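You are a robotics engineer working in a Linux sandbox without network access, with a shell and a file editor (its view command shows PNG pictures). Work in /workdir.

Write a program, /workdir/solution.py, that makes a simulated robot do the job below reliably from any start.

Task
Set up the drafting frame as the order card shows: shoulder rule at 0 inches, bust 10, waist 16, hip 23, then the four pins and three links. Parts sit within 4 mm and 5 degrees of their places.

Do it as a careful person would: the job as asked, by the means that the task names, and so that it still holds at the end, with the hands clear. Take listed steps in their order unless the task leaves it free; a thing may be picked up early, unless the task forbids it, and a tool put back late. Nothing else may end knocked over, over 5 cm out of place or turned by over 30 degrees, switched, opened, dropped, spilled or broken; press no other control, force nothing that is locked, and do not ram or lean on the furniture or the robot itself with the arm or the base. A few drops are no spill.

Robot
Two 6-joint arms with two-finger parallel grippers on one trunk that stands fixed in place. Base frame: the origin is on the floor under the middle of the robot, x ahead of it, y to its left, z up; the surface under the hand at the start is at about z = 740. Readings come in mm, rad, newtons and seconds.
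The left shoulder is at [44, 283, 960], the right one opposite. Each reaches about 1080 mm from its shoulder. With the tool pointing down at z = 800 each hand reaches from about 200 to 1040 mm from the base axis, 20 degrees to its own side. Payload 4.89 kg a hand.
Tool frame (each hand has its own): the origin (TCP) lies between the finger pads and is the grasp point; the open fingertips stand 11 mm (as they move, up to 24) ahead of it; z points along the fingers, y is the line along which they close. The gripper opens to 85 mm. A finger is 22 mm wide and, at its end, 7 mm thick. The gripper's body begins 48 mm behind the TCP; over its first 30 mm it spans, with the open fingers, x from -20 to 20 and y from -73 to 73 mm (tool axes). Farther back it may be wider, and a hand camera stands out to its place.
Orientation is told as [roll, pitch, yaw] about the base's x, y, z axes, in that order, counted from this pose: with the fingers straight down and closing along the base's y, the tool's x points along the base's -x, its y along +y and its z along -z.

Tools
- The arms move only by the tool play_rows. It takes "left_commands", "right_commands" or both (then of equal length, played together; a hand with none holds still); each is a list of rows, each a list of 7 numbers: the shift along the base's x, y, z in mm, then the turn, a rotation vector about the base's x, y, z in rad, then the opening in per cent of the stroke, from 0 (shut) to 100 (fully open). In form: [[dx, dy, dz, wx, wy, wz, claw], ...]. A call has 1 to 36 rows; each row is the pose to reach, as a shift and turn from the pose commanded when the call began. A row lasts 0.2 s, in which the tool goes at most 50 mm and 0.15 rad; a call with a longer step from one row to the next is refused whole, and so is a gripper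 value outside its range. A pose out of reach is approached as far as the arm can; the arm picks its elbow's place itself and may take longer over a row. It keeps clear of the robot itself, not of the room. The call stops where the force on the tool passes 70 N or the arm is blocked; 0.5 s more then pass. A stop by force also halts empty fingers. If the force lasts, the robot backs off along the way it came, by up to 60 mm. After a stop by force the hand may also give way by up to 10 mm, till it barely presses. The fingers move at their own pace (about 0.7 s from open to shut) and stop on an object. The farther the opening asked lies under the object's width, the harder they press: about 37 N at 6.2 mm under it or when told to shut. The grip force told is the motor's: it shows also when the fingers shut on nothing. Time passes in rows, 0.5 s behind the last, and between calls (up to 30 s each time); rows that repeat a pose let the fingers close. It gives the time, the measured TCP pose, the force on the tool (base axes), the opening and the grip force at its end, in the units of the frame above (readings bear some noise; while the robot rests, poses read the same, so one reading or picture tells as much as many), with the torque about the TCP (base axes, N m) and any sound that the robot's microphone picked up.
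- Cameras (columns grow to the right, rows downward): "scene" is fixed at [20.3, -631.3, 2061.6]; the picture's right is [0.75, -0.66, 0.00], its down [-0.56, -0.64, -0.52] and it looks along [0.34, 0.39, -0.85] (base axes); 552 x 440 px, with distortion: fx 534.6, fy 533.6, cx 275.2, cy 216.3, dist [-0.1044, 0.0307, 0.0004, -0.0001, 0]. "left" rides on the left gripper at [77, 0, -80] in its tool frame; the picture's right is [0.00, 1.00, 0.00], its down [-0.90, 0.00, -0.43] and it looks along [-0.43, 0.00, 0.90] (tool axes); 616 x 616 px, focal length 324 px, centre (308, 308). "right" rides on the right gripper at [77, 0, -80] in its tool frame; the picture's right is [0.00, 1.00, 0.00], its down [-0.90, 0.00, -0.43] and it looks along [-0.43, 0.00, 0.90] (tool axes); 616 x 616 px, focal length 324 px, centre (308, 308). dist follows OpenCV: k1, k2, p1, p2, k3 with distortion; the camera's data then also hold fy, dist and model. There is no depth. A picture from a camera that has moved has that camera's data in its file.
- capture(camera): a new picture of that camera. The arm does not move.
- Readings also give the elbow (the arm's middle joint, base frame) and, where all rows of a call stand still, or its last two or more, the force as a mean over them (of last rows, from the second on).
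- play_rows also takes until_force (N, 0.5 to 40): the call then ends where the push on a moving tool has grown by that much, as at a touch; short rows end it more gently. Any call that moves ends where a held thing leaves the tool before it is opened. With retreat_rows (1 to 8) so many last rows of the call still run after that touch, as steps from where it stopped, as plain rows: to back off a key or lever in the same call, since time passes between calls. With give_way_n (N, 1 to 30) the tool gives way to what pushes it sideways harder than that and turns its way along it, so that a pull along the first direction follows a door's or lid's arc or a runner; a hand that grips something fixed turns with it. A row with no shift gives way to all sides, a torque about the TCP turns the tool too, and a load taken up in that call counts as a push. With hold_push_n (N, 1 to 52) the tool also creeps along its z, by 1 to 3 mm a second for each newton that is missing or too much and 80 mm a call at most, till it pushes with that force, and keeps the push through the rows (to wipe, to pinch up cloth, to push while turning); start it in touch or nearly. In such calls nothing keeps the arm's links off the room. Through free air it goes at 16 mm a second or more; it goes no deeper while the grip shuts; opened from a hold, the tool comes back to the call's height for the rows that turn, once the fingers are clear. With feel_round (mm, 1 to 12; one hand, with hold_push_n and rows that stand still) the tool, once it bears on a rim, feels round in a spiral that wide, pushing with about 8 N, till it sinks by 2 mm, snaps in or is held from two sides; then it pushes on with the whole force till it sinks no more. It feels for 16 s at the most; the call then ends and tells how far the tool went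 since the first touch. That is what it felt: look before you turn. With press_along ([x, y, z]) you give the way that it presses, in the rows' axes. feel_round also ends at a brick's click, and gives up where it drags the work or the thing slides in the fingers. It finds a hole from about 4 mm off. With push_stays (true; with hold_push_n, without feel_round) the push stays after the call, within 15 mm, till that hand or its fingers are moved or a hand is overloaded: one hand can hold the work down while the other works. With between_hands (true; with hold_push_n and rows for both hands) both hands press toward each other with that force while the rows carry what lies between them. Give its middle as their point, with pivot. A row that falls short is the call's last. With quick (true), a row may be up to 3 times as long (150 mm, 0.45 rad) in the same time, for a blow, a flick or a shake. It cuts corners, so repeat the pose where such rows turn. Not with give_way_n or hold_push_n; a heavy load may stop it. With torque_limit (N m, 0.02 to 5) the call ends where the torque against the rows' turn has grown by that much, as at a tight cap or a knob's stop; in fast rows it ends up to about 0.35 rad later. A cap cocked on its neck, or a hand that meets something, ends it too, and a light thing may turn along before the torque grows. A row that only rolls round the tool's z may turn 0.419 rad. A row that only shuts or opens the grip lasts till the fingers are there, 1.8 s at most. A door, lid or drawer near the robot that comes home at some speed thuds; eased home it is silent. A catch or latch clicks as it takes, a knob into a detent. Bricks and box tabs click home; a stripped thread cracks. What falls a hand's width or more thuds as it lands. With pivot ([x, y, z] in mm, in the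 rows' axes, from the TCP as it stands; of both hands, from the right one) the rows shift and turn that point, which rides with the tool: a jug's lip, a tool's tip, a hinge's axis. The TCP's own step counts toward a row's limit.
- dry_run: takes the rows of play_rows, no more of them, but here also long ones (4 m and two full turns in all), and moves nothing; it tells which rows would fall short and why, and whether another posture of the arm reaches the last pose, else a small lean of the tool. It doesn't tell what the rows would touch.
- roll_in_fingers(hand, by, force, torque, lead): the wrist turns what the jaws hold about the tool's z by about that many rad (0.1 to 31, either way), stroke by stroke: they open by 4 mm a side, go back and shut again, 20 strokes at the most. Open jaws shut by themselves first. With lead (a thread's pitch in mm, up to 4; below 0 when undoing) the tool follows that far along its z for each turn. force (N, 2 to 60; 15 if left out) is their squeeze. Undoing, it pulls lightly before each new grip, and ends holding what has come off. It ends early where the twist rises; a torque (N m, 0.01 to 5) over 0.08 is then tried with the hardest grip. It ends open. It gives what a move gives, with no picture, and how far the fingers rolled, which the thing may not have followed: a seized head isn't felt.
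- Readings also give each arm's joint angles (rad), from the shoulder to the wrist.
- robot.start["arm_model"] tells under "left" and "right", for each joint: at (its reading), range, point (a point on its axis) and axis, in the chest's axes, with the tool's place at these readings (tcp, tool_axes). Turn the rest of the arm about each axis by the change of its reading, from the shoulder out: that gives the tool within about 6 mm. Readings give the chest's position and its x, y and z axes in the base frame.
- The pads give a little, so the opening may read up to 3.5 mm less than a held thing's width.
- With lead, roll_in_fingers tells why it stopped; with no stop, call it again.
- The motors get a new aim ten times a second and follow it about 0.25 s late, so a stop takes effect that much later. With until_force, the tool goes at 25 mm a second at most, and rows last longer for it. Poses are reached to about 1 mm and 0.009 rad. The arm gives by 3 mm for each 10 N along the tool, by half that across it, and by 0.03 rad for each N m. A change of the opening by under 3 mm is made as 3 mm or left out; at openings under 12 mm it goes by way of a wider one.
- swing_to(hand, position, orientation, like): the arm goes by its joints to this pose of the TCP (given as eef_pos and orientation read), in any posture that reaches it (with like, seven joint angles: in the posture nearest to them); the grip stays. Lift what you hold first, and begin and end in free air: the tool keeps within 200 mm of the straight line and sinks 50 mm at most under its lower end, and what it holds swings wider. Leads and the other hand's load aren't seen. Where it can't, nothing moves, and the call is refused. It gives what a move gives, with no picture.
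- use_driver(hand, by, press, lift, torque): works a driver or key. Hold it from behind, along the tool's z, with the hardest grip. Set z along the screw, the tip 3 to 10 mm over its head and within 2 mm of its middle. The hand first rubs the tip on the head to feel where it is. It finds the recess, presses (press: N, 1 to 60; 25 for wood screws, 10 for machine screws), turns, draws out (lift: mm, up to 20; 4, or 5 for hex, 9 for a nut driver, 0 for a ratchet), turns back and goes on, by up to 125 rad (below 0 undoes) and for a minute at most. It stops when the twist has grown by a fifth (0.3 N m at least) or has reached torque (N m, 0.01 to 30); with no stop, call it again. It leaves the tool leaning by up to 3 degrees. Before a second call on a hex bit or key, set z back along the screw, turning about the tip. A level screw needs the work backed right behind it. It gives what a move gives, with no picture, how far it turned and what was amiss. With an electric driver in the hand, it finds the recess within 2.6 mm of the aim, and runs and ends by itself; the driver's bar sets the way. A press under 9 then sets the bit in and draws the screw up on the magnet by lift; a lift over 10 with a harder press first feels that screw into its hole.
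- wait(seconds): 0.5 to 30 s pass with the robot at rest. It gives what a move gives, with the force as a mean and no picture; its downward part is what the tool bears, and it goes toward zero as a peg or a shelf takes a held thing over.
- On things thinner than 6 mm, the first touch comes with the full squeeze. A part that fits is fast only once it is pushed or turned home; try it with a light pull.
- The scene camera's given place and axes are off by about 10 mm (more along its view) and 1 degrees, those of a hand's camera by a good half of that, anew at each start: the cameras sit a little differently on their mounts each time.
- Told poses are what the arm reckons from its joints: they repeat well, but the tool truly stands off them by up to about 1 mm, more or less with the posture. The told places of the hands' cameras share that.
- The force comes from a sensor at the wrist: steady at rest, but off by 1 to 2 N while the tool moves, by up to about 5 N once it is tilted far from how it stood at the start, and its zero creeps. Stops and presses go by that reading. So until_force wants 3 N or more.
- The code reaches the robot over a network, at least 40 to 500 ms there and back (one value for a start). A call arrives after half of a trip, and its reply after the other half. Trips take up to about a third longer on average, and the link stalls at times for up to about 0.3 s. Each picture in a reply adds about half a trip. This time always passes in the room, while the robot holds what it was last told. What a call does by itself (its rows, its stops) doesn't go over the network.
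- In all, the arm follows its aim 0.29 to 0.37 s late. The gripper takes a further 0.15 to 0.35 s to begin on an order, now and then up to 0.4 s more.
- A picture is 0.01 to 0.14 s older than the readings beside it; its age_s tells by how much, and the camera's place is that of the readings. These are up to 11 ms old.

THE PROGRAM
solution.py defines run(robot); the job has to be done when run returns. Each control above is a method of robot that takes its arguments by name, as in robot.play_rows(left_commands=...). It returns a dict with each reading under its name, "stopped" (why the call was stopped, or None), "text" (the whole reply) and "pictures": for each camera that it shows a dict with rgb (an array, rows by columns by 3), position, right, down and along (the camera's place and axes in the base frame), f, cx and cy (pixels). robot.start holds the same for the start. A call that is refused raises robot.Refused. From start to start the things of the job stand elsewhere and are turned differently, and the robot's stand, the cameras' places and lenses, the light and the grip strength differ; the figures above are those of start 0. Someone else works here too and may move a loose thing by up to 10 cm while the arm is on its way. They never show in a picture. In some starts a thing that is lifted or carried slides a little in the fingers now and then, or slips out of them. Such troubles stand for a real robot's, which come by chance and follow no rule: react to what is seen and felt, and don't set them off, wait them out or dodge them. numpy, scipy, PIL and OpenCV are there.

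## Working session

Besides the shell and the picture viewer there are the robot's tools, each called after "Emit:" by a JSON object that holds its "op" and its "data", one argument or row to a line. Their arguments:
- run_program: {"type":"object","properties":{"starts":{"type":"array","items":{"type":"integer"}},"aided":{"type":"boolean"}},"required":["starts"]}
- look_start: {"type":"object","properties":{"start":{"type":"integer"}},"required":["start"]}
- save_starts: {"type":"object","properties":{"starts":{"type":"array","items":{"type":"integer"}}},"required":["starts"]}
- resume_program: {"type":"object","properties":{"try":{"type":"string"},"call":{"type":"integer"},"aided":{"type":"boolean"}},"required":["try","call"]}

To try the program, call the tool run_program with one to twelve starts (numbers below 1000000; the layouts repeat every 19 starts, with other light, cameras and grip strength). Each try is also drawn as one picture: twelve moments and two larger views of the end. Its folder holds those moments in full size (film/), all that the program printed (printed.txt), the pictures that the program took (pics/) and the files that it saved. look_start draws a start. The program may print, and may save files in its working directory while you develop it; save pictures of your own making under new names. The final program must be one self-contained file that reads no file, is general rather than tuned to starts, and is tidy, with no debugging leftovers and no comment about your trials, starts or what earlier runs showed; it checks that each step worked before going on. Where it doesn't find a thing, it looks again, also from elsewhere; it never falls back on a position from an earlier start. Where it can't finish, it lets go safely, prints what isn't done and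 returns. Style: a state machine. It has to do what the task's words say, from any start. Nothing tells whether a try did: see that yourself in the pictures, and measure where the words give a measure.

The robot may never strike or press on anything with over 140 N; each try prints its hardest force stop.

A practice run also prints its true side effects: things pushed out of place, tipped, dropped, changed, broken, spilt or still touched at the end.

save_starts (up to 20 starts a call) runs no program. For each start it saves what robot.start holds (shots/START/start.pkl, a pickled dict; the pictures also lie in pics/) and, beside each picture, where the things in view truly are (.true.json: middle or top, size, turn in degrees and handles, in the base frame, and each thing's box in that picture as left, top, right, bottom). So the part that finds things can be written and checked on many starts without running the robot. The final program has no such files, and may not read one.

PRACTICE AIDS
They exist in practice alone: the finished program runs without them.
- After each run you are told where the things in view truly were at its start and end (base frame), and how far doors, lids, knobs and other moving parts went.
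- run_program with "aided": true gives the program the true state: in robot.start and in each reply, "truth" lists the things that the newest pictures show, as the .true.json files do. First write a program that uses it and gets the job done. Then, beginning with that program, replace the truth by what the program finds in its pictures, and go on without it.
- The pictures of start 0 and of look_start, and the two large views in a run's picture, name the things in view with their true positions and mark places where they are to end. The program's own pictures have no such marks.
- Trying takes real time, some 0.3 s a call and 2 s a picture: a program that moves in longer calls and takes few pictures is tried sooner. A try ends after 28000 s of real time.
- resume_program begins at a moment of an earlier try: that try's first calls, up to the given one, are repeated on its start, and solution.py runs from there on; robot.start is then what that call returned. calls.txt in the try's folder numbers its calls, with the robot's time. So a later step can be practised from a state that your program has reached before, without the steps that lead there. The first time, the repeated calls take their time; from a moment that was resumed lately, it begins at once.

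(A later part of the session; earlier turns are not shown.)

```bash
cd /workdir && cat src/c_arm.py src/d_bench.py
```

```text
# ------------------------------------------------------------------ the arms

class Arm:
    """One arm: its reach, its moves and its camera."""

    def __init__(self, robot, side):
        self.robot, self.side = robot, side
        self.sign = 1 if side == "left" else -1
        self.reading = robot.start
        self.opening = FULL_GAP
        self.correction = np.eye(4)
        self.board = None
        self.offset = np.zeros(3)
        self.aim = self.told_pose()
        model = robot.start["arm_model"][side]
        points = np.array(model["point"]) + robot.start["chest position"]
        across = np.array(model["axis"][1])

        def span(first, second):
            way = points[second] - points[first]
            return np.linalg.norm(way - across * (way @ across))

        self.base = points[0]
        self.sideways = (points[5] - points[0]) @ across
        self.upper_arm, self.forearm = span(1, 3), span(3, 4)
        self.wrist = abs((points[6] - points[5]) @ model["axis"][5])
        self.tool_length = 100 + np.linalg.norm(np.array(model["tcp"]) - model["point"][6])

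    # What the arm reads

    def told_pose(self):
        pose = shift(*self.reading[self.side + "_eef_pos"])
        pose[:3, :3] = Rotation.from_euler("xyz", self.reading[self.side + "_orientation"]).as_matrix()
        return pose @ DOWN

    def pose(self):
        """The tool's pose in the frame in which this arm's pictures are measured."""
        return shift(*self.offset) @ self.told_pose()

    def commanded(self):
        return shift(*self.offset) @ self.aim

    def gap(self):
        return self.reading[self.side + "_finger_gap"]

    def look(self):
        """Take a picture.  The told places of tool and camera are averaged against their noise."""
        view = View(self.robot.capture(camera=self.side)["pictures"][self.side], self.gap())
        self.offset = (place_of(view.tool) - place_of(self.told_pose())) / 2
        view.told[:3, 3] -= self.offset
        view.remount(self.correction)
        return view

    # What the arm can reach

    def posture(self, pose):
        """The reach to spare (mm), the last joint's angle, the wrist's height and its skew."""
        along = pose[:3, 2]
        wrist = place_of(pose) - self.tool_length * along
        out = wrist - self.base
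        azimuth = (np.arctan2(out[1], out[0])
                   - np.arcsin(np.clip(self.sideways / np.hypot(*out[:2]), -1, 1)))
        across = np.array([-np.sin(azimuth), np.cos(azimuth), 0])
        link = unit(np.cross(along, across))
        out = out - self.wrist * link - self.sideways * across
        roll = np.arctan2(np.cross(link, -pose[:3, 0]) @ -along, link @ -pose[:3, 0])
        spare = min(self.upper_arm + self.forearm - np.linalg.norm(out), np.linalg.norm(out) - 250)
        return spare, roll, self.base[2] + out[2], abs(along @ across)

    def spare_reach(self, pose):
        """The reach to spare at a pose; below 0 where a joint or the wrist's height forbids it."""
        spare, roll, height, skew = self.posture(pose)
        return spare if abs(roll) < 2.9 and height > NOMINAL_TABLE + 125 and skew < 0.93 else -1.0

    def yaw_and_tilt(self, pose):
        """An orientation as a tilt (rotation vector) after a yaw within the last joint's range."""
        axis = np.cross([0, 0, -1], pose[:3, 2])
        tilt = unit(axis) * np.arccos(np.clip(-pose[2, 2], -1, 1))
        yaw = heading(twist([0, 0, 0, *-tilt]) @ pose @ DOWN)
        out = place_of(pose) - self.base
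        near = np.arctan2(out[1], out[0]) + self.posture(pose)[1]
        return near + wrapped(yaw - near), tilt

    # Moving

    def play(self, poses, **options):
        """Go through poses, one a row.  Returns why the arm stopped early, or None."""
        poses = [shift(*-self.offset) @ pose for pose in poses]
        while poses:
            rows, turned = [], 0.0
            for before, pose in zip([self.aim] + poses, poses[:36]):
                turned += np.linalg.norm(turn_between(before, pose))
                if turned < 2.9:
                    rows.append([*(place_of(pose) - place_of(self.aim)), *turn_between(self.aim, pose),
                                 100 * self.opening / FULL_GAP])
            self.reading = self.robot.play_rows(**{self.side + "_commands": np.array(rows).tolist()}, **options)
            way, poses = [self.aim] + poses[:len(rows)], poses[len(rows):]
            here = self.told_pose()
            self.aim = way[-1]
            if self.reading["stopped"] or distance(self.aim, here) > 8:
                stages = [blend(a, b, share) for a, b in zip(way, way[1:]) for share in np.linspace(0, 1, 11)]
                self.aim = min(stages, key=lambda stage: distance(stage, here)
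                               + 100 * np.linalg.norm(turn_between(stage, here)))
                if distance(self.aim, here) > 2:
                    self.aim = placed_at(self.aim, place_of(here))
                return self.reading["stopped"] or "fell short"
        return None

    def follow(self, way, speed=45.0, turn_speed=0.13, **options):
        """Go along a list of poses at a speed (mm and rad a row), easing in and out."""
        way = [self.commanded()] + list(way)
        rows = np.cumsum([0] + [max(distance(a, b) / speed, np.linalg.norm(turn_between(a, b)) / turn_speed, 1e-6)
                                for a, b in zip(way, way[1:])])
        count = int(np.ceil(rows[-1])) + (rows[-1] > 2)
        pace = np.ones(count)
        if rows[-1] > 2:
            pace[[0, -1]] = 0.5
        stops = np.interp(pace.cumsum() / pace.sum() * rows[-1], rows, np.arange(len(way)))
        index = np.minimum(stops.astype(int), len(way) - 2)
        return self.play([blend(way[i], way[i + 1], stop - i) for i, stop in zip(index, stops)], **options)

    def go(self, pose, speed=45.0, **options):
        return self.follow([pose], speed, **options)

    def feel(self, pose, force):
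        """Go slowly toward a pose until the push grows by a force.  True if it touched."""
        return bool(self.go(pose, speed=4.0, until_force=force))

    def trim(self):
        """In free air: take part of the difference between aim and reading as lasting."""
        self.aim = blend(self.aim, self.told_pose(), 0.35)

    def settle(self, pose, points, tolerance):
        """Bring points of the tool frame to their level places at a pose, in spite of joint friction."""
        self.go(pose, speed=10.0)
        for attempt in range(4):
            error = np.linalg.norm((moved(self.pose(), points) - moved(pose, points))[:, :2], axis=1).max()
            if error < tolerance * (1 + 0.2 * attempt) or self.reading["stopped"]:
                return
            self.trim()
            loosened = raised(pose, 4) @ twist([1, 1, 0, *(0.012 * (-1) ** attempt * np.ones(3))])
            self.play([loosened, loosened, pose])

    def set_gap(self, gap):
        if abs(gap - self.opening) > 0.5:
            self.opening = gap
            self.play([self.commanded()] * 2)

    def view_pose(self, target, range_, yaw=0.0, lean=-10 * DEGREE, roll=0.0, above=15 * DEGREE):
        """A reachable pose that shows a target at a range, so far above the picture's middle."""
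        out = unit((np.asarray(target) - self.base) * (1, 1, 0))
        for nearer, stretch in itertools.product((1.0, 0.8), np.arange(0, 46, 7.5) * DEGREE):
            tool = (twist([0, 0, 0, *(stretch * np.cross(out, [0, 0, 1]))])
                    @ pointing_down(yaw, lean) @ spin("x", roll))
            sight = moved(CAMERA_MOUNT, nearer * range_ * np.array([0, -np.sin(above), np.cos(above)]))
            tool = placed_at(tool, target - moved(tool, sight))
            if self.spare_reach(tool) > 15:
                return tool
        return None


# ------------------------------------------------------------------ the things on the bench

class Thing:
    """A part or a fixture; its pose is None as long as it is not known."""

    def __init__(self, name, kind, shape, pose=None):
        self.name, self.kind, self.shape, self.pose = name, kind, shape, pose
        self.placed = False

    def boxes(self):
        return [] if self.pose is None else self.shape.boxes(self.pose)


def footprint(part, pose):
    """Points all over the underside of a rule or link."""
    x, y, z = part.shape.half
    return moved(pose, [(u, v, -z) for u in np.linspace(-x, x, 65) for v in (-y, 0, y)])


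def pin_spread(pose, far):
    """How far off the pose of a pin at rest may be, in its own axes; a lying pin's x points down."""
    if abs(pose[2, 2]) > 0.7:
        return far, far, 0.5, 0.003, 0.003, 0.001
    return 0.5, far, far, 0.1 * far, 0.003, 0.001


def silhouette_overlap(view, gold, counted, pose):
    """Common and joint area of a pin's outline and the gold around it, in the counted pixels."""
    hulls = [pixels for _, pixels in PIN.hulls(view, pose)]
    if not view.sees(place_of(pose)[None])[0]:
        return 0, 0
    pixels, depth = view.project(place_of(pose))
    radius = int(34 * view.focal / depth)
    left, top = np.maximum(pixels.astype(int) - radius, 0)
    window = np.s_[top:int(pixels[1]) + radius, left:int(pixels[0]) + radius]
    drawn = np.zeros(gold[window].shape, np.uint8)
    for hull in hulls:
        cv2.fillConvexPoly(drawn, np.round(8 * (hull - (left, top))).astype(np.int32), 1, shift=3)
    drawn &= counted[window] | gold[window]
    return int((drawn & gold[window]).sum()), int((drawn | gold[window]).sum())


class Bench:
    """What is known of the things on the table, and how to find them in pictures."""

    def __init__(self):
        self.board = Thing("board", "fixture", BOARD)
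        self.rule_tray = Thing("rule tray", "fixture", RULE_TRAY)
        self.link_tray = Thing("link tray", "fixture", LINK_TRAY)
        self.rules = {name: Thing(name + " rule", "rule", rule_shape(RULE_COLOURS[name])) for name in RULE_INCHES}
        spots = {name: (PIN_PLACES[name], station_y(inches)) for name, inches in RULE_INCHES.items()}
        self.links = {name: Thing(name + " link", "link", link_shape(np.hypot(*np.subtract(spots[a], spots[b]))))
                      for name, a, b, _ in LINK_ORDER}
        self.pins = []

    # What stands in the way

    def table(self):
        return NOMINAL_TABLE if self.board.pose is None else self.board.pose[2, 3] - BOARD_SIZE[2]

    def slabs(self):
        return [*self.rules.values(), *self.links.values()]

    def things(self):
        return [self.board, self.rule_tray, self.link_tray, *self.slabs(), *self.pins]

    def part_boxes(self, without=()):
        return [box for part in self.slabs() + self.pins if part not in without for box in part.boxes()]

    def supports(self, without=()):
        return self.board.boxes() + self.rule_tray.boxes() + self.link_tray.boxes() + self.part_boxes(without)

    def blockers(self, without=()):
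        """What can hide an edge; the trays are sunk a little, so as not to hide what lies on them."""
        trays = self.rule_tray.boxes() + self.link_tray.boxes()
        return [Box(raised(box.pose, -1.5), box.half) for box in trays] + self.part_boxes(without)

    def obstacles(self, without=()):
        """Everything to keep clear of, with the table and the room for the card behind the board."""
        boxes = self.supports(without) + [Box(shift(z=self.table() - 200), np.array([3e3, 3e3, 200]))]
        if self.board.pose is not None:
            card = self.board.pose @ shift(*CARD_FOOT) @ spin("y", CARD_LEAN) @ shift(100, 0, 130)
            boxes.append(Box(card, np.array([100.0, CARD_HALF_WIDTH, 180.0])))
        return boxes

    def floor_under(self, points, without=()):
        """The height of whatever is uppermost at the places of some points."""
        heights = np.full(len(points), self.table())
        for box in self.supports(without):
            top = box.pose[2, 3] + np.abs(box.pose[2, :3]) @ box.half
            level = np.column_stack([points[:, :2], np.full(len(points), box.pose[2, 3])])
            heights = np.where(depth_outside([box], level) < 0, np.maximum(heights, top), heights)
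        return heights

    def pin_holes(self):
        """Each hole that can take a pin: the thing that it is in, and the seated pin's pose."""
        holes = [(self.link_tray, x, y) for x, y in LINK_TRAY_HOLES]
        holes += [(rule, x, 0) for rule in self.rules.values() for x in RULE_PIN_HOLES.values()]
        return [(thing, thing.pose @ shift(x, y, thing.shape.half[2] + PIN_COLLAR))
                for thing, x, y in holes if thing.pose is not None]

    # Finding the fixtures

    def spot_cloth(self, views):
        """The board's rough pose from the colour of its cloth, or None."""
        chart = Chart((720, 0, NOMINAL_TABLE + BOARD_SIZE[2]), (400, 650), 4.0)
        value, seen = chart.merge(views, is_cloth)
        value = cv2.morphologyEx(value, cv2.MORPH_CLOSE, np.ones((7, 7), np.uint8))
        size = np.ptp(CLOTH_X), np.ptp(CLOTH_Y)
        score, pose = find_rectangles(chart, value, seen, size, np.arange(-20, 21, 2) * DEGREE,
                                      band=30, coverage=0.5)[0]
        return pose @ shift(-np.mean(CLOTH_X), -np.mean(CLOTH_Y)) if score > 0.6 else None

    def find_board(self, views, guess):
        """The board's pose, if both the ends and the ticks of its scale bear it out, or None."""
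        guess = fit(ROUGH_BOARD, views, guess, (10, 0.1, 0.5, 0.001, 0.001, 0.03), 25).pose
        fits = [fit(BOARD, views, guess @ shift(y=y), (2, 3, 0.5, 0.001, 0.001, 0.01), 3)
                for y in np.arange(-32, 33, 4)]
        best = max(fits, key=lambda found: found.support("ticks") + found.support("end"))
        good = best.support("ticks") > 0.15 and min(best.support("end"), best.support("scale")) > 0.4
        return levelled(best.pose) if good else None

    def find_tray(self, tray, views, centre):
        size = 2 * tray.shape.half
        chart = Chart((*centre[:2], self.table() + size[2]), (300, 300), 3.0)
        value, seen = chart.merge(views, is_tray)
        on_board = depth_outside(self.board.boxes(), chart.points.reshape(-1, 3) * (1, 1, 0)
                                 + (0, 0, self.table() + 1), wider=5) < 0
        value[on_board.reshape(value.shape)] = 0
        angles = heading(self.board.pose) + np.arange(-30, 31, 2) * DEGREE
        score, pose = find_rectangles(chart, value, seen, size, angles, band=15, coverage=0.6)[0]
        found = fit(tray.shape, views, raised(pose, -size[2] / 2), (8, 8, 0.1, 0.001, 0.001, 0.04), 10,
                    self.part_boxes() + self.board.boxes())
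        if score > 0.5 and found.support() > 0.4:
            tray.pose = levelled(found.pose)

    # Finding the parts

    def refit(self, part, views, guess, spread, reach, **options):
        return fit(part.shape, views, guess, spread, reach, self.blockers([part]), **options)

    def refit_at_rest(self, part, views, guess, reach):
        """Fit a loose part near a guess; a rule or link is taken to lie flat unless a tilt fits better."""
        if part.kind == "pin":
            return self.refit(part, views, guess, pin_spread(guess, reach), reach)
        free = self.refit(part, views, guess, (reach, reach, 3, 0.15, 0.03, 0.02), reach)
        flat = levelled(free.pose)
        floor = np.percentile(self.floor_under(footprint(part, flat), [part]), 90)
        if abs(floor + part.shape.half[2] - flat[2, 3]) < 3:
            flat[2, 3] = floor + part.shape.half[2]
        flat = self.refit(part, views, flat, (2, 2, 0.4, 0.003, 0.002, 0.02), 2.5)
        return flat if flat.merit() > 0.85 * free.merit() else free

    def find_slab(self, part, views, centre):
        """Look for a rule or a link around a place; returns its pose, or None.

        Links differ only in their lengths, so both ends of a link have to be seen.
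        """
        size, is_rule = 2 * part.shape.half, part.kind == "rule"
        chart = Chart((*centre[:2], self.table() + 22), (330, 330), 2.0)
        value, seen = chart.merge(views, part.shape.colour)
        places = find_rectangles(chart, value, seen, size, np.arange(0, 180, 2.5) * DEGREE, count=4)
        fits = []
        for score, pose in places:
            if score < max(0.15, 0.5 * places[0][0]):
                break
            guesses = [raised(pose, -size[2] / 2) @ shift(x) @ spin("z", turn)
                       for x in (0, -14, 14) for turn in (0, np.pi)[:1 + is_rule]]
            rough = max((fit(part.shape, views, guess, (8, 6, 6, 0.02, 0.04, 0.04), 9) for guess in guesses),
                        key=Fit.merit)
            fits.append(self.refit_at_rest(part, views, rough.pose, 4))
        fits = [found for found in fits if part.shape.evidence(found) > 0.5
                and sum(found.seen(end) > 5 for end in ENDS) >= 2 - is_rule]
        return max(fits, key=Fit.merit).pose if fits else None

    def pin_guesses(self, view, pixel):
        """The ways in which a pin could rest where a view shows gold at a pixel."""
        attitudes = [(PIN_SHORT, np.eye(4))] + [
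            (PIN_RADIUS, spin("z", yaw) @ spin("y", np.pi / 2)) for yaw in np.arange(16) * np.pi / 8]
        spots = np.array([view.on_level(pixel, self.table() + z) for z in (8, 20, 35)])
        solid = self.blockers(self.pins)
        for level in {self.table(), *self.floor_under(spots, self.pins)}:
            for height, attitude in attitudes:
                middle = view.on_level(pixel, level + height + 2.5 * attitude[2, 2]) - 2.5 * attitude[:3, 2]
                if depth_outside(solid, middle[None] - (0, 0, 3))[0] > 0:
                    yield placed_at(attitude, middle)
        for _, pose in self.pin_holes():
            seen_at, depth = view.project(place_of(pose))
            if np.linalg.norm(seen_at - pixel) < 12 * view.focal / depth:
                yield pose

    def gold_in(self, view):
        """A mask of the gold in a view, without the yellow rule."""
        gold = cv2.dilate((is_yellow(view.image) > 0.4).astype(np.uint8), np.ones((3, 3), np.uint8)) & view.open
        for box in self.rules["bust"].boxes():
            corners = moved(box.pose, (box.half + 1.5) * list(itertools.product((-1, 1), repeat=3)))
            pixels, depth = view.project(corners)
            if depth.min() > 10:
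                cv2.fillConvexPoly(gold, cv2.convexHull(pixels.round().astype(np.int32)), 0)
        return gold

    def find_pins(self, views, known):
        """The poses of the pins that the views show, leaving out those near known places."""
        golds = [self.gold_in(view) for view in views]
        counted = [view.open & (is_glare(view.image) < 0.5) for view in views]

        def likeness(pose):
            common, joint = np.sum([silhouette_overlap(*each, pose) for each in zip(views, golds, counted)], axis=0)
            return common / max(joint, 1)

        found = []
        for view, gold in zip(views, golds):
            thickness = cv2.distanceTransform(gold, cv2.DIST_L2, 3)
            count, labels, stats, middles = cv2.connectedComponentsWithStats(gold)
            for label in 1 + np.flatnonzero(stats[1:, cv2.CC_STAT_AREA] > 60):
                spot = view.on_level(middles[label], self.table() + 20)
                scale = view.focal / view.project(spot)[1]
                if not (scale > 0.6 and 4 < thickness[labels == label].max() / scale < 15):
                    continue
                rays = unit(np.reshape([*known, *(place_of(pose) for pose in found)], (-1, 3)) - view.eye)
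                if (np.linalg.norm(rays - unit(spot - view.eye), axis=1) * view.focal / scale < 12).any():
                    continue
                guesses = sorted(self.pin_guesses(view, middles[label]), key=likeness, reverse=True)
                fits = [fit(PIN, views, guess, pin_spread(guess, 2.0), 3.5, self.blockers(self.pins))
                        for guess in guesses[:4]]
                best = max(fits, key=lambda item: likeness(item.pose) + PIN.evidence(item))
                if likeness(best.pose) > 0.5 and PIN.evidence(best) > 0.45:
                    found.append(best.pose)
        return found

    def update(self, views, centre):
        """Bring what is known of the loose things up to date with views of a place."""
        for tray, side in ((self.rule_tray, 1), (self.link_tray, -1)):
            if 380 < side * moved(inverse(self.board.pose), centre)[1] < 620:
                self.find_tray(tray, views, centre)
        for part in self.slabs():
            if not part.placed and part.pose is not None and views[0].sees(place_of(part.pose)[None])[0]:
                found = self.refit_at_rest(part, views, part.pose, 4)
                part.pose = found.pose if part.shape.evidence(found) > 0.5 else None
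        for part in self.slabs():
            if part.pose is None:
                part.pose = self.find_slab(part, views, centre)
        self.pins = [pin for pin in self.pins if pin.placed or (
            pin.pose is not None and np.linalg.norm(place_of(pin.pose)[:2] - centre[:2]) > 200)]
        known = [place_of(pin.pose) for pin in self.pins]
        self.pins += [Thing("pin", "pin", PIN, pose) for pose in self.find_pins(views, known)]
```

```bash
cd /workdir && cat src/e_plan.py
```

```text
# ------------------------------------------------------------------ planning

# A grip is the tool's pose in the part's frame, with the opening on the way in and out.
# Only a grip that lets the camera see the holes can be used to fit a part in its place.
# Where the fingers stand out under the part, it has to be let go so much short of its seat.
Grip = namedtuple("Grip", "pose width gap cost for_fitting short", defaults=[0.0])

# A site is a pose for a part, the thing by which it is found, and how far the part sinks in.
Site = namedtuple("Site", "pose anchor entry")

Move = namedtuple("Move", "cost arm grip pick site place")

STAGING_COST = 6.0


def low_corner(width, lean):
    """The pad's lowest corner from the TCP, in a level frame with the camera on its -x side."""
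    return moved(pointing_down(0, lean), (PAD_HALF * np.sign(lean), 0, fingertip(width)))


def grips_across(part, holds):
    """Grips across a rule or link at holds (x, yaw, lean, cost, for_fitting), more or less deep and wide."""
    half = part.shape.half
    width = 2 * half[1]
    grips = []
    for (x, yaw, lean, cost, for_fitting), (clear, room, extra) in itertools.product(
            holds, ((1.5, 16, 0.0), (1.5, 8, 1.0), (3.5, 12, 1.0), (5.0, 8, 2.5))):
        corner = low_corner(width, lean)
        tool = shift(x - fingertip(width) * np.sin(lean), 0, clear - half[2] - corner[2])
        grips.append(Grip(tool @ pointing_down(yaw, lean), width, width + room, cost + extra, for_fitting))
    return grips


def slab_grips(part):
    if part.kind == "rule":
        near = RULE_STUD_HOLES[0] + 85
        holds = [(near, 0, 0, 0.0, True), (near + 14, 0, 0, 0.6, True), (near - 14, 0, 0, 0.8, True)]
        holds += [(x, yaw, 0, 1.0 + abs(x) / 100, False) for x in (0, -45, 45, -90, 90) for yaw in (0, np.pi)]
    else:
        near = min(0, LINK_OVERHANG + 88 - part.shape.half[0])
        holds = [(near, 0, 0, 0.0, True), (near / 2, 0, -12 * DEGREE, 0.6, True),
                 (0, 0, -22 * DEGREE, 1.4, True), (near - 28, 0, 0, 0.8, True)]
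        holds += [(x, 0, 0, 1.0 + abs(x) / 100, False) for x in (0, 30, 60)]
    return grips_across(part, holds)


def pin_grips():
    """Grips on the collar: from above, leaning for more reach, and aslant for a lying pin."""
    width, low = 2 * PIN_RADIUS, 1.3 - PIN_COLLAR
    holds = [(0, (x, 0, low), 0.15 * abs(x)) for x in (0, -4, 4)] + [(0, (0, 0, low + 3.5), 2.0)]
    holds += [(lean, (-5 * np.sign(lean), 0, low), cost)
              for lean, cost in ((15, 1.0), (26, 1.8), (-15, 2.0), (-26, 4.0))]
    holds += [(-60, (4.0, 0, -8.0), 4.0)]
    grips = []
    for (lean, corner, cost), (room, extra) in itertools.product(holds, ((16, 0.0), (8, 1.0))):
        tool = shift(*(corner - low_corner(width, lean * DEGREE))) @ pointing_down(0, lean * DEGREE)
        grips.append(Grip(tool, width, width + room, cost + extra, lean > -45, max(0.0, low - corner[2])))
    return grips


def like_poses(part, pose):
    """The poses that a part's symmetry makes alike."""
    count = {"rule": 1, "link": 2, "pin": 24}[part.kind]
    if part.kind == "pin" and abs(pose[2, 2]) < 0.7:
        across = unit(np.cross([0, 0, 1], pose[:3, 2]))
        pose = pose.copy()
        pose[:3, 0], pose[:3, 1] = np.cross(across, pose[:3, 2]), across
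        count = 2
    return [pose @ spin("z", turn) for turn in np.arange(count) * 2 * np.pi / count]


def key_points(part):
    """The points of a part that have to meet studs, pins or a hole, in its own frame."""
    if part.kind == "pin":
        return np.array([(0, 0, -PIN_SHORT)])
    x, _, z = part.shape.half
    xs = RULE_STUD_HOLES if part.kind == "rule" else (LINK_OVERHANG - x, x - LINK_OVERHANG)
    return np.array([(u, 0, -z) for u in xs])


def misfit(part, pose, goal):
    """How far a part's key points lie beside their places, and how far above them."""
    points = key_points(part)
    away = moved(pose, points) - moved(goal, points)
    if part.kind == "link":
        away -= np.outer(np.clip(away @ goal[:3, 0], -2, 2), goal[:3, 0])
    return np.linalg.norm(away[:, :2], axis=1).max(), away[:, 2].max()


def outline_points(part):
    """Points all over a part, in its own frame."""
    signs = np.array(list(itertools.product((-1, 1), repeat=3))).reshape(2, 2, 2, 3)
    return np.vstack([moved(box.pose, surface_points(signs * box.half, 8.0))
                      for box in part.shape.boxes(np.eye(4))])


def boxes_near(boxes, points, margin):
    low, high = points.min(axis=0) - margin, points.max(axis=0) + margin
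    spans = [np.abs(box.pose[:3, :3]) @ box.half for box in boxes]
    return [box for box, span in zip(boxes, spans)
            if (box.pose[:3, 3] + span > low).all() and (box.pose[:3, 3] - span < high).all()]


def hand_is_clear(tool, gaps, boxes, wider):
    for gap in gaps:
        points, room = hand_points(round(gap))
        points = moved(tool, points)
        if (depth_outside(boxes_near(boxes, points, 15), points, wider) < room).any():
            return False
    return True


class Planner:
    """Chooses arms, grips, stopping places and ways through the air."""

    def __init__(self, bench, arms):
        self.bench, self.arms = bench, arms

    def hold_at(self, arm, part, pose, grip, boxes):
        """The cheapest way for an arm to hold a part at a pose: (cost, the part's pose) or None."""
        options = []
        for like in like_poses(part, pose):
            tool = like @ grip.pose
            spare = min(arm.spare_reach(tool), arm.spare_reach(raised(tool, 55)))
            if spare > 6:
                options.append((1.5 * ramp(spare, 50, 6) + 0.1 * arm.posture(tool)[1] ** 2, like))
        best = None
        for cost, like in sorted(options, key=lambda option: option[0]):
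            if best and cost > best[0]:
                break
            for wider, extra in ((4.0, 0.0), (0.7, 1.0)):
                if hand_is_clear(like @ grip.pose, (grip.gap, grip.width), boxes, wider):
                    best = min(best or (np.inf,), (cost + extra, like), key=lambda option: option[0])
                    break
        return best

    def resting_sites(self, part):
        """Places on the board where a part can wait for another grip or for the other arm."""
        bench = self.bench
        if part.kind == "pin":
            wanted = [bench.rules[name].pose @ shift(x) for name, x in PIN_PLACES.items()]
            taken = wanted + [pin.pose for pin in bench.pins if pin.pose is not None]
            return [Site(pose, thing, PIN_SHORT - PIN_COLLAR) for thing, pose in bench.pin_holes()
                    if all(distance(pose, other) > 30 for other in taken)]
        sites = []
        for x, y in itertools.product((-50, 0, 50), (-150, -40, 60, 160)):
            pose = bench.board.pose @ shift(x, y) @ spin("z", np.pi / 2)
            heights = bench.floor_under(footprint(part, pose @ shift(y=-6)), [part])
            heights = np.maximum(heights, bench.floor_under(footprint(part, pose @ shift(y=6)), [part]))
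            bearing = np.flatnonzero(heights > heights.max() - 1.5) / len(heights)
            if bearing.min() < 0.38 and bearing.max() > 0.62 and heights.max() < pose[2, 3] + RULE_SIZE[2] + 2:
                pose = raised(pose, heights.max() - pose[2, 3] + part.shape.half[2])
                sites += [Site(pose @ spin("z", turn), None, 0.0) for turn in (0, np.pi)[:1 + (part.kind == "rule")]]
        return sites

    def plan(self, part, goal, shunned=()):
        """The first move of the cheapest chain of up to three that brings a part to its goal, or None.

        The move bears the cost of the whole chain.  Shunned grips have been tried without success.
        """
        boxes = self.bench.obstacles([part])
        grips = pin_grips() if part.kind == "pin" else slab_grips(part)
        sites = [goal, *self.resting_sites(part)]

        @functools.lru_cache(maxsize=None)
        def hold(number, side, kind):
            pose = part.pose if number is None else raised(sites[number].pose, grips[kind].short)
            return self.hold_at(self.arms[side], part, pose, grips[kind], boxes)

        def best_move(source, target):
            best = None
            for kind, side in itertools.product(np.argsort([grip.cost for grip in grips]), self.arms):
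                grip = grips[kind]
                if (best and grip.cost > best.cost) or (target == 0 and not grip.for_fitting):
                    continue
                pick = hold(source, side, kind)
                place = pick and hold(target, side, kind)
                if place:
                    cost = grip.cost + pick[0] + place[0] + distance(pick[1], place[1]) / 1000
                    cost += 1.5 * sum(source is None and side == other and np.allclose(grip.pose, tried)
                                      for other, tried in shunned)
                    if not best or cost < best.cost:
                        best = Move(cost, self.arms[side], grip, pick[1], sites[target], raised(place[1], -grip.short))
            return best

        best_move = functools.lru_cache(maxsize=None)(best_move)
        chains = []
        for stops in range(3):
            if chains and min(move.cost for move in chains) < STAGING_COST * stops + 3:
                break
            for way in itertools.permutations(range(1, len(sites)), stops):
                moves = list(itertools.takewhile(bool, map(best_move, (None, *way), (*way, 0))))
                if len(moves) > stops:
                    chains.append(moves[0]._replace(cost=sum(move.cost for move in moves) + STAGING_COST * stops))
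            if chains and stops:
                break
        return min(chains, key=lambda move: move.cost, default=None)

    def pinch(self, rule, pose, name):
        """A grip far from the studs by which a rule can be pinched into a pose: (arm, grip) or None."""
        boxes = self.bench.obstacles([rule])
        grips = grips_across(rule, [(x, 0, 0, abs(x - PIN_PLACES[name]) / 100, False) for x in range(-10, 151, 20)])
        options = [(grip.cost + hold[0] + distance(pose, shift(*arm.base)) / 300, arm, grip)
                   for arm in self.arms.values() for grip in grips if grip.gap > grip.width + 10
                   for hold in [self.hold_at(arm, rule, pose, grip, boxes)] if hold]
        return min(options, key=lambda option: option[0])[1:] if options else None

    def route(self, arm, goal, part=None, held=None):
        """Poses that lead up, across and down to a goal, clear of all that is known; or None."""
        start = arm.commanded()
        points = hand_points(int(round(arm.gap() / 8) * 8))[0][::2]
        middle = np.zeros(3)
        if part:
            points, middle = np.vstack([points, moved(held, outline_points(part))]), place_of(held)
        boxes = self.bench.obstacles([part])
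        (yaw_from, tilt_from), (yaw_to, tilt_to) = arm.yaw_and_tilt(start), arm.yaw_and_tilt(goal)
        first, last = moved(start, middle), moved(goal, middle)
        count = int(max(np.linalg.norm(last - first) / 15, abs(yaw_to - yaw_from) / 0.1,
                        np.linalg.norm(tilt_to - tilt_from) / 0.1)) + 2
        inward = unit((arm.base - (first + last) / 2) * (1, 1, 0))
        clear = 9.0 if part else 25.0
        for bulge, height in itertools.product((0, 50, 110, 180), (42, 55, 70, 90, 120)):
            way = []
            for share in np.linspace(0, 1, count):
                tool = (twist([0, 0, 0, *(tilt_from + share * (tilt_to - tilt_from))])
                        @ pointing_down(yaw_from + share * (yaw_to - yaw_from)))
                place = first + share * (last - first) + bulge * np.sin(np.pi * share) * inward
                tool = placed_at(tool, place - moved(tool, middle))
                lift = max(0.0, self.bench.table() + height + (0 if part else 30) - moved(tool, points)[:, 2].min())
                tool = raised(tool, lift)
                swept = moved(tool, points)
                least = clear * min(1.0, 0.1 + min(share, 1 - share) * count / 3)
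                if (arm.spare_reach(tool) < 0 and 0 < share < 1
                        or depth_outside(boxes_near(boxes, swept, clear), swept).min() < least):
                    break
                way.append(tool)
            else:
                return way + [goal]
        return None
```

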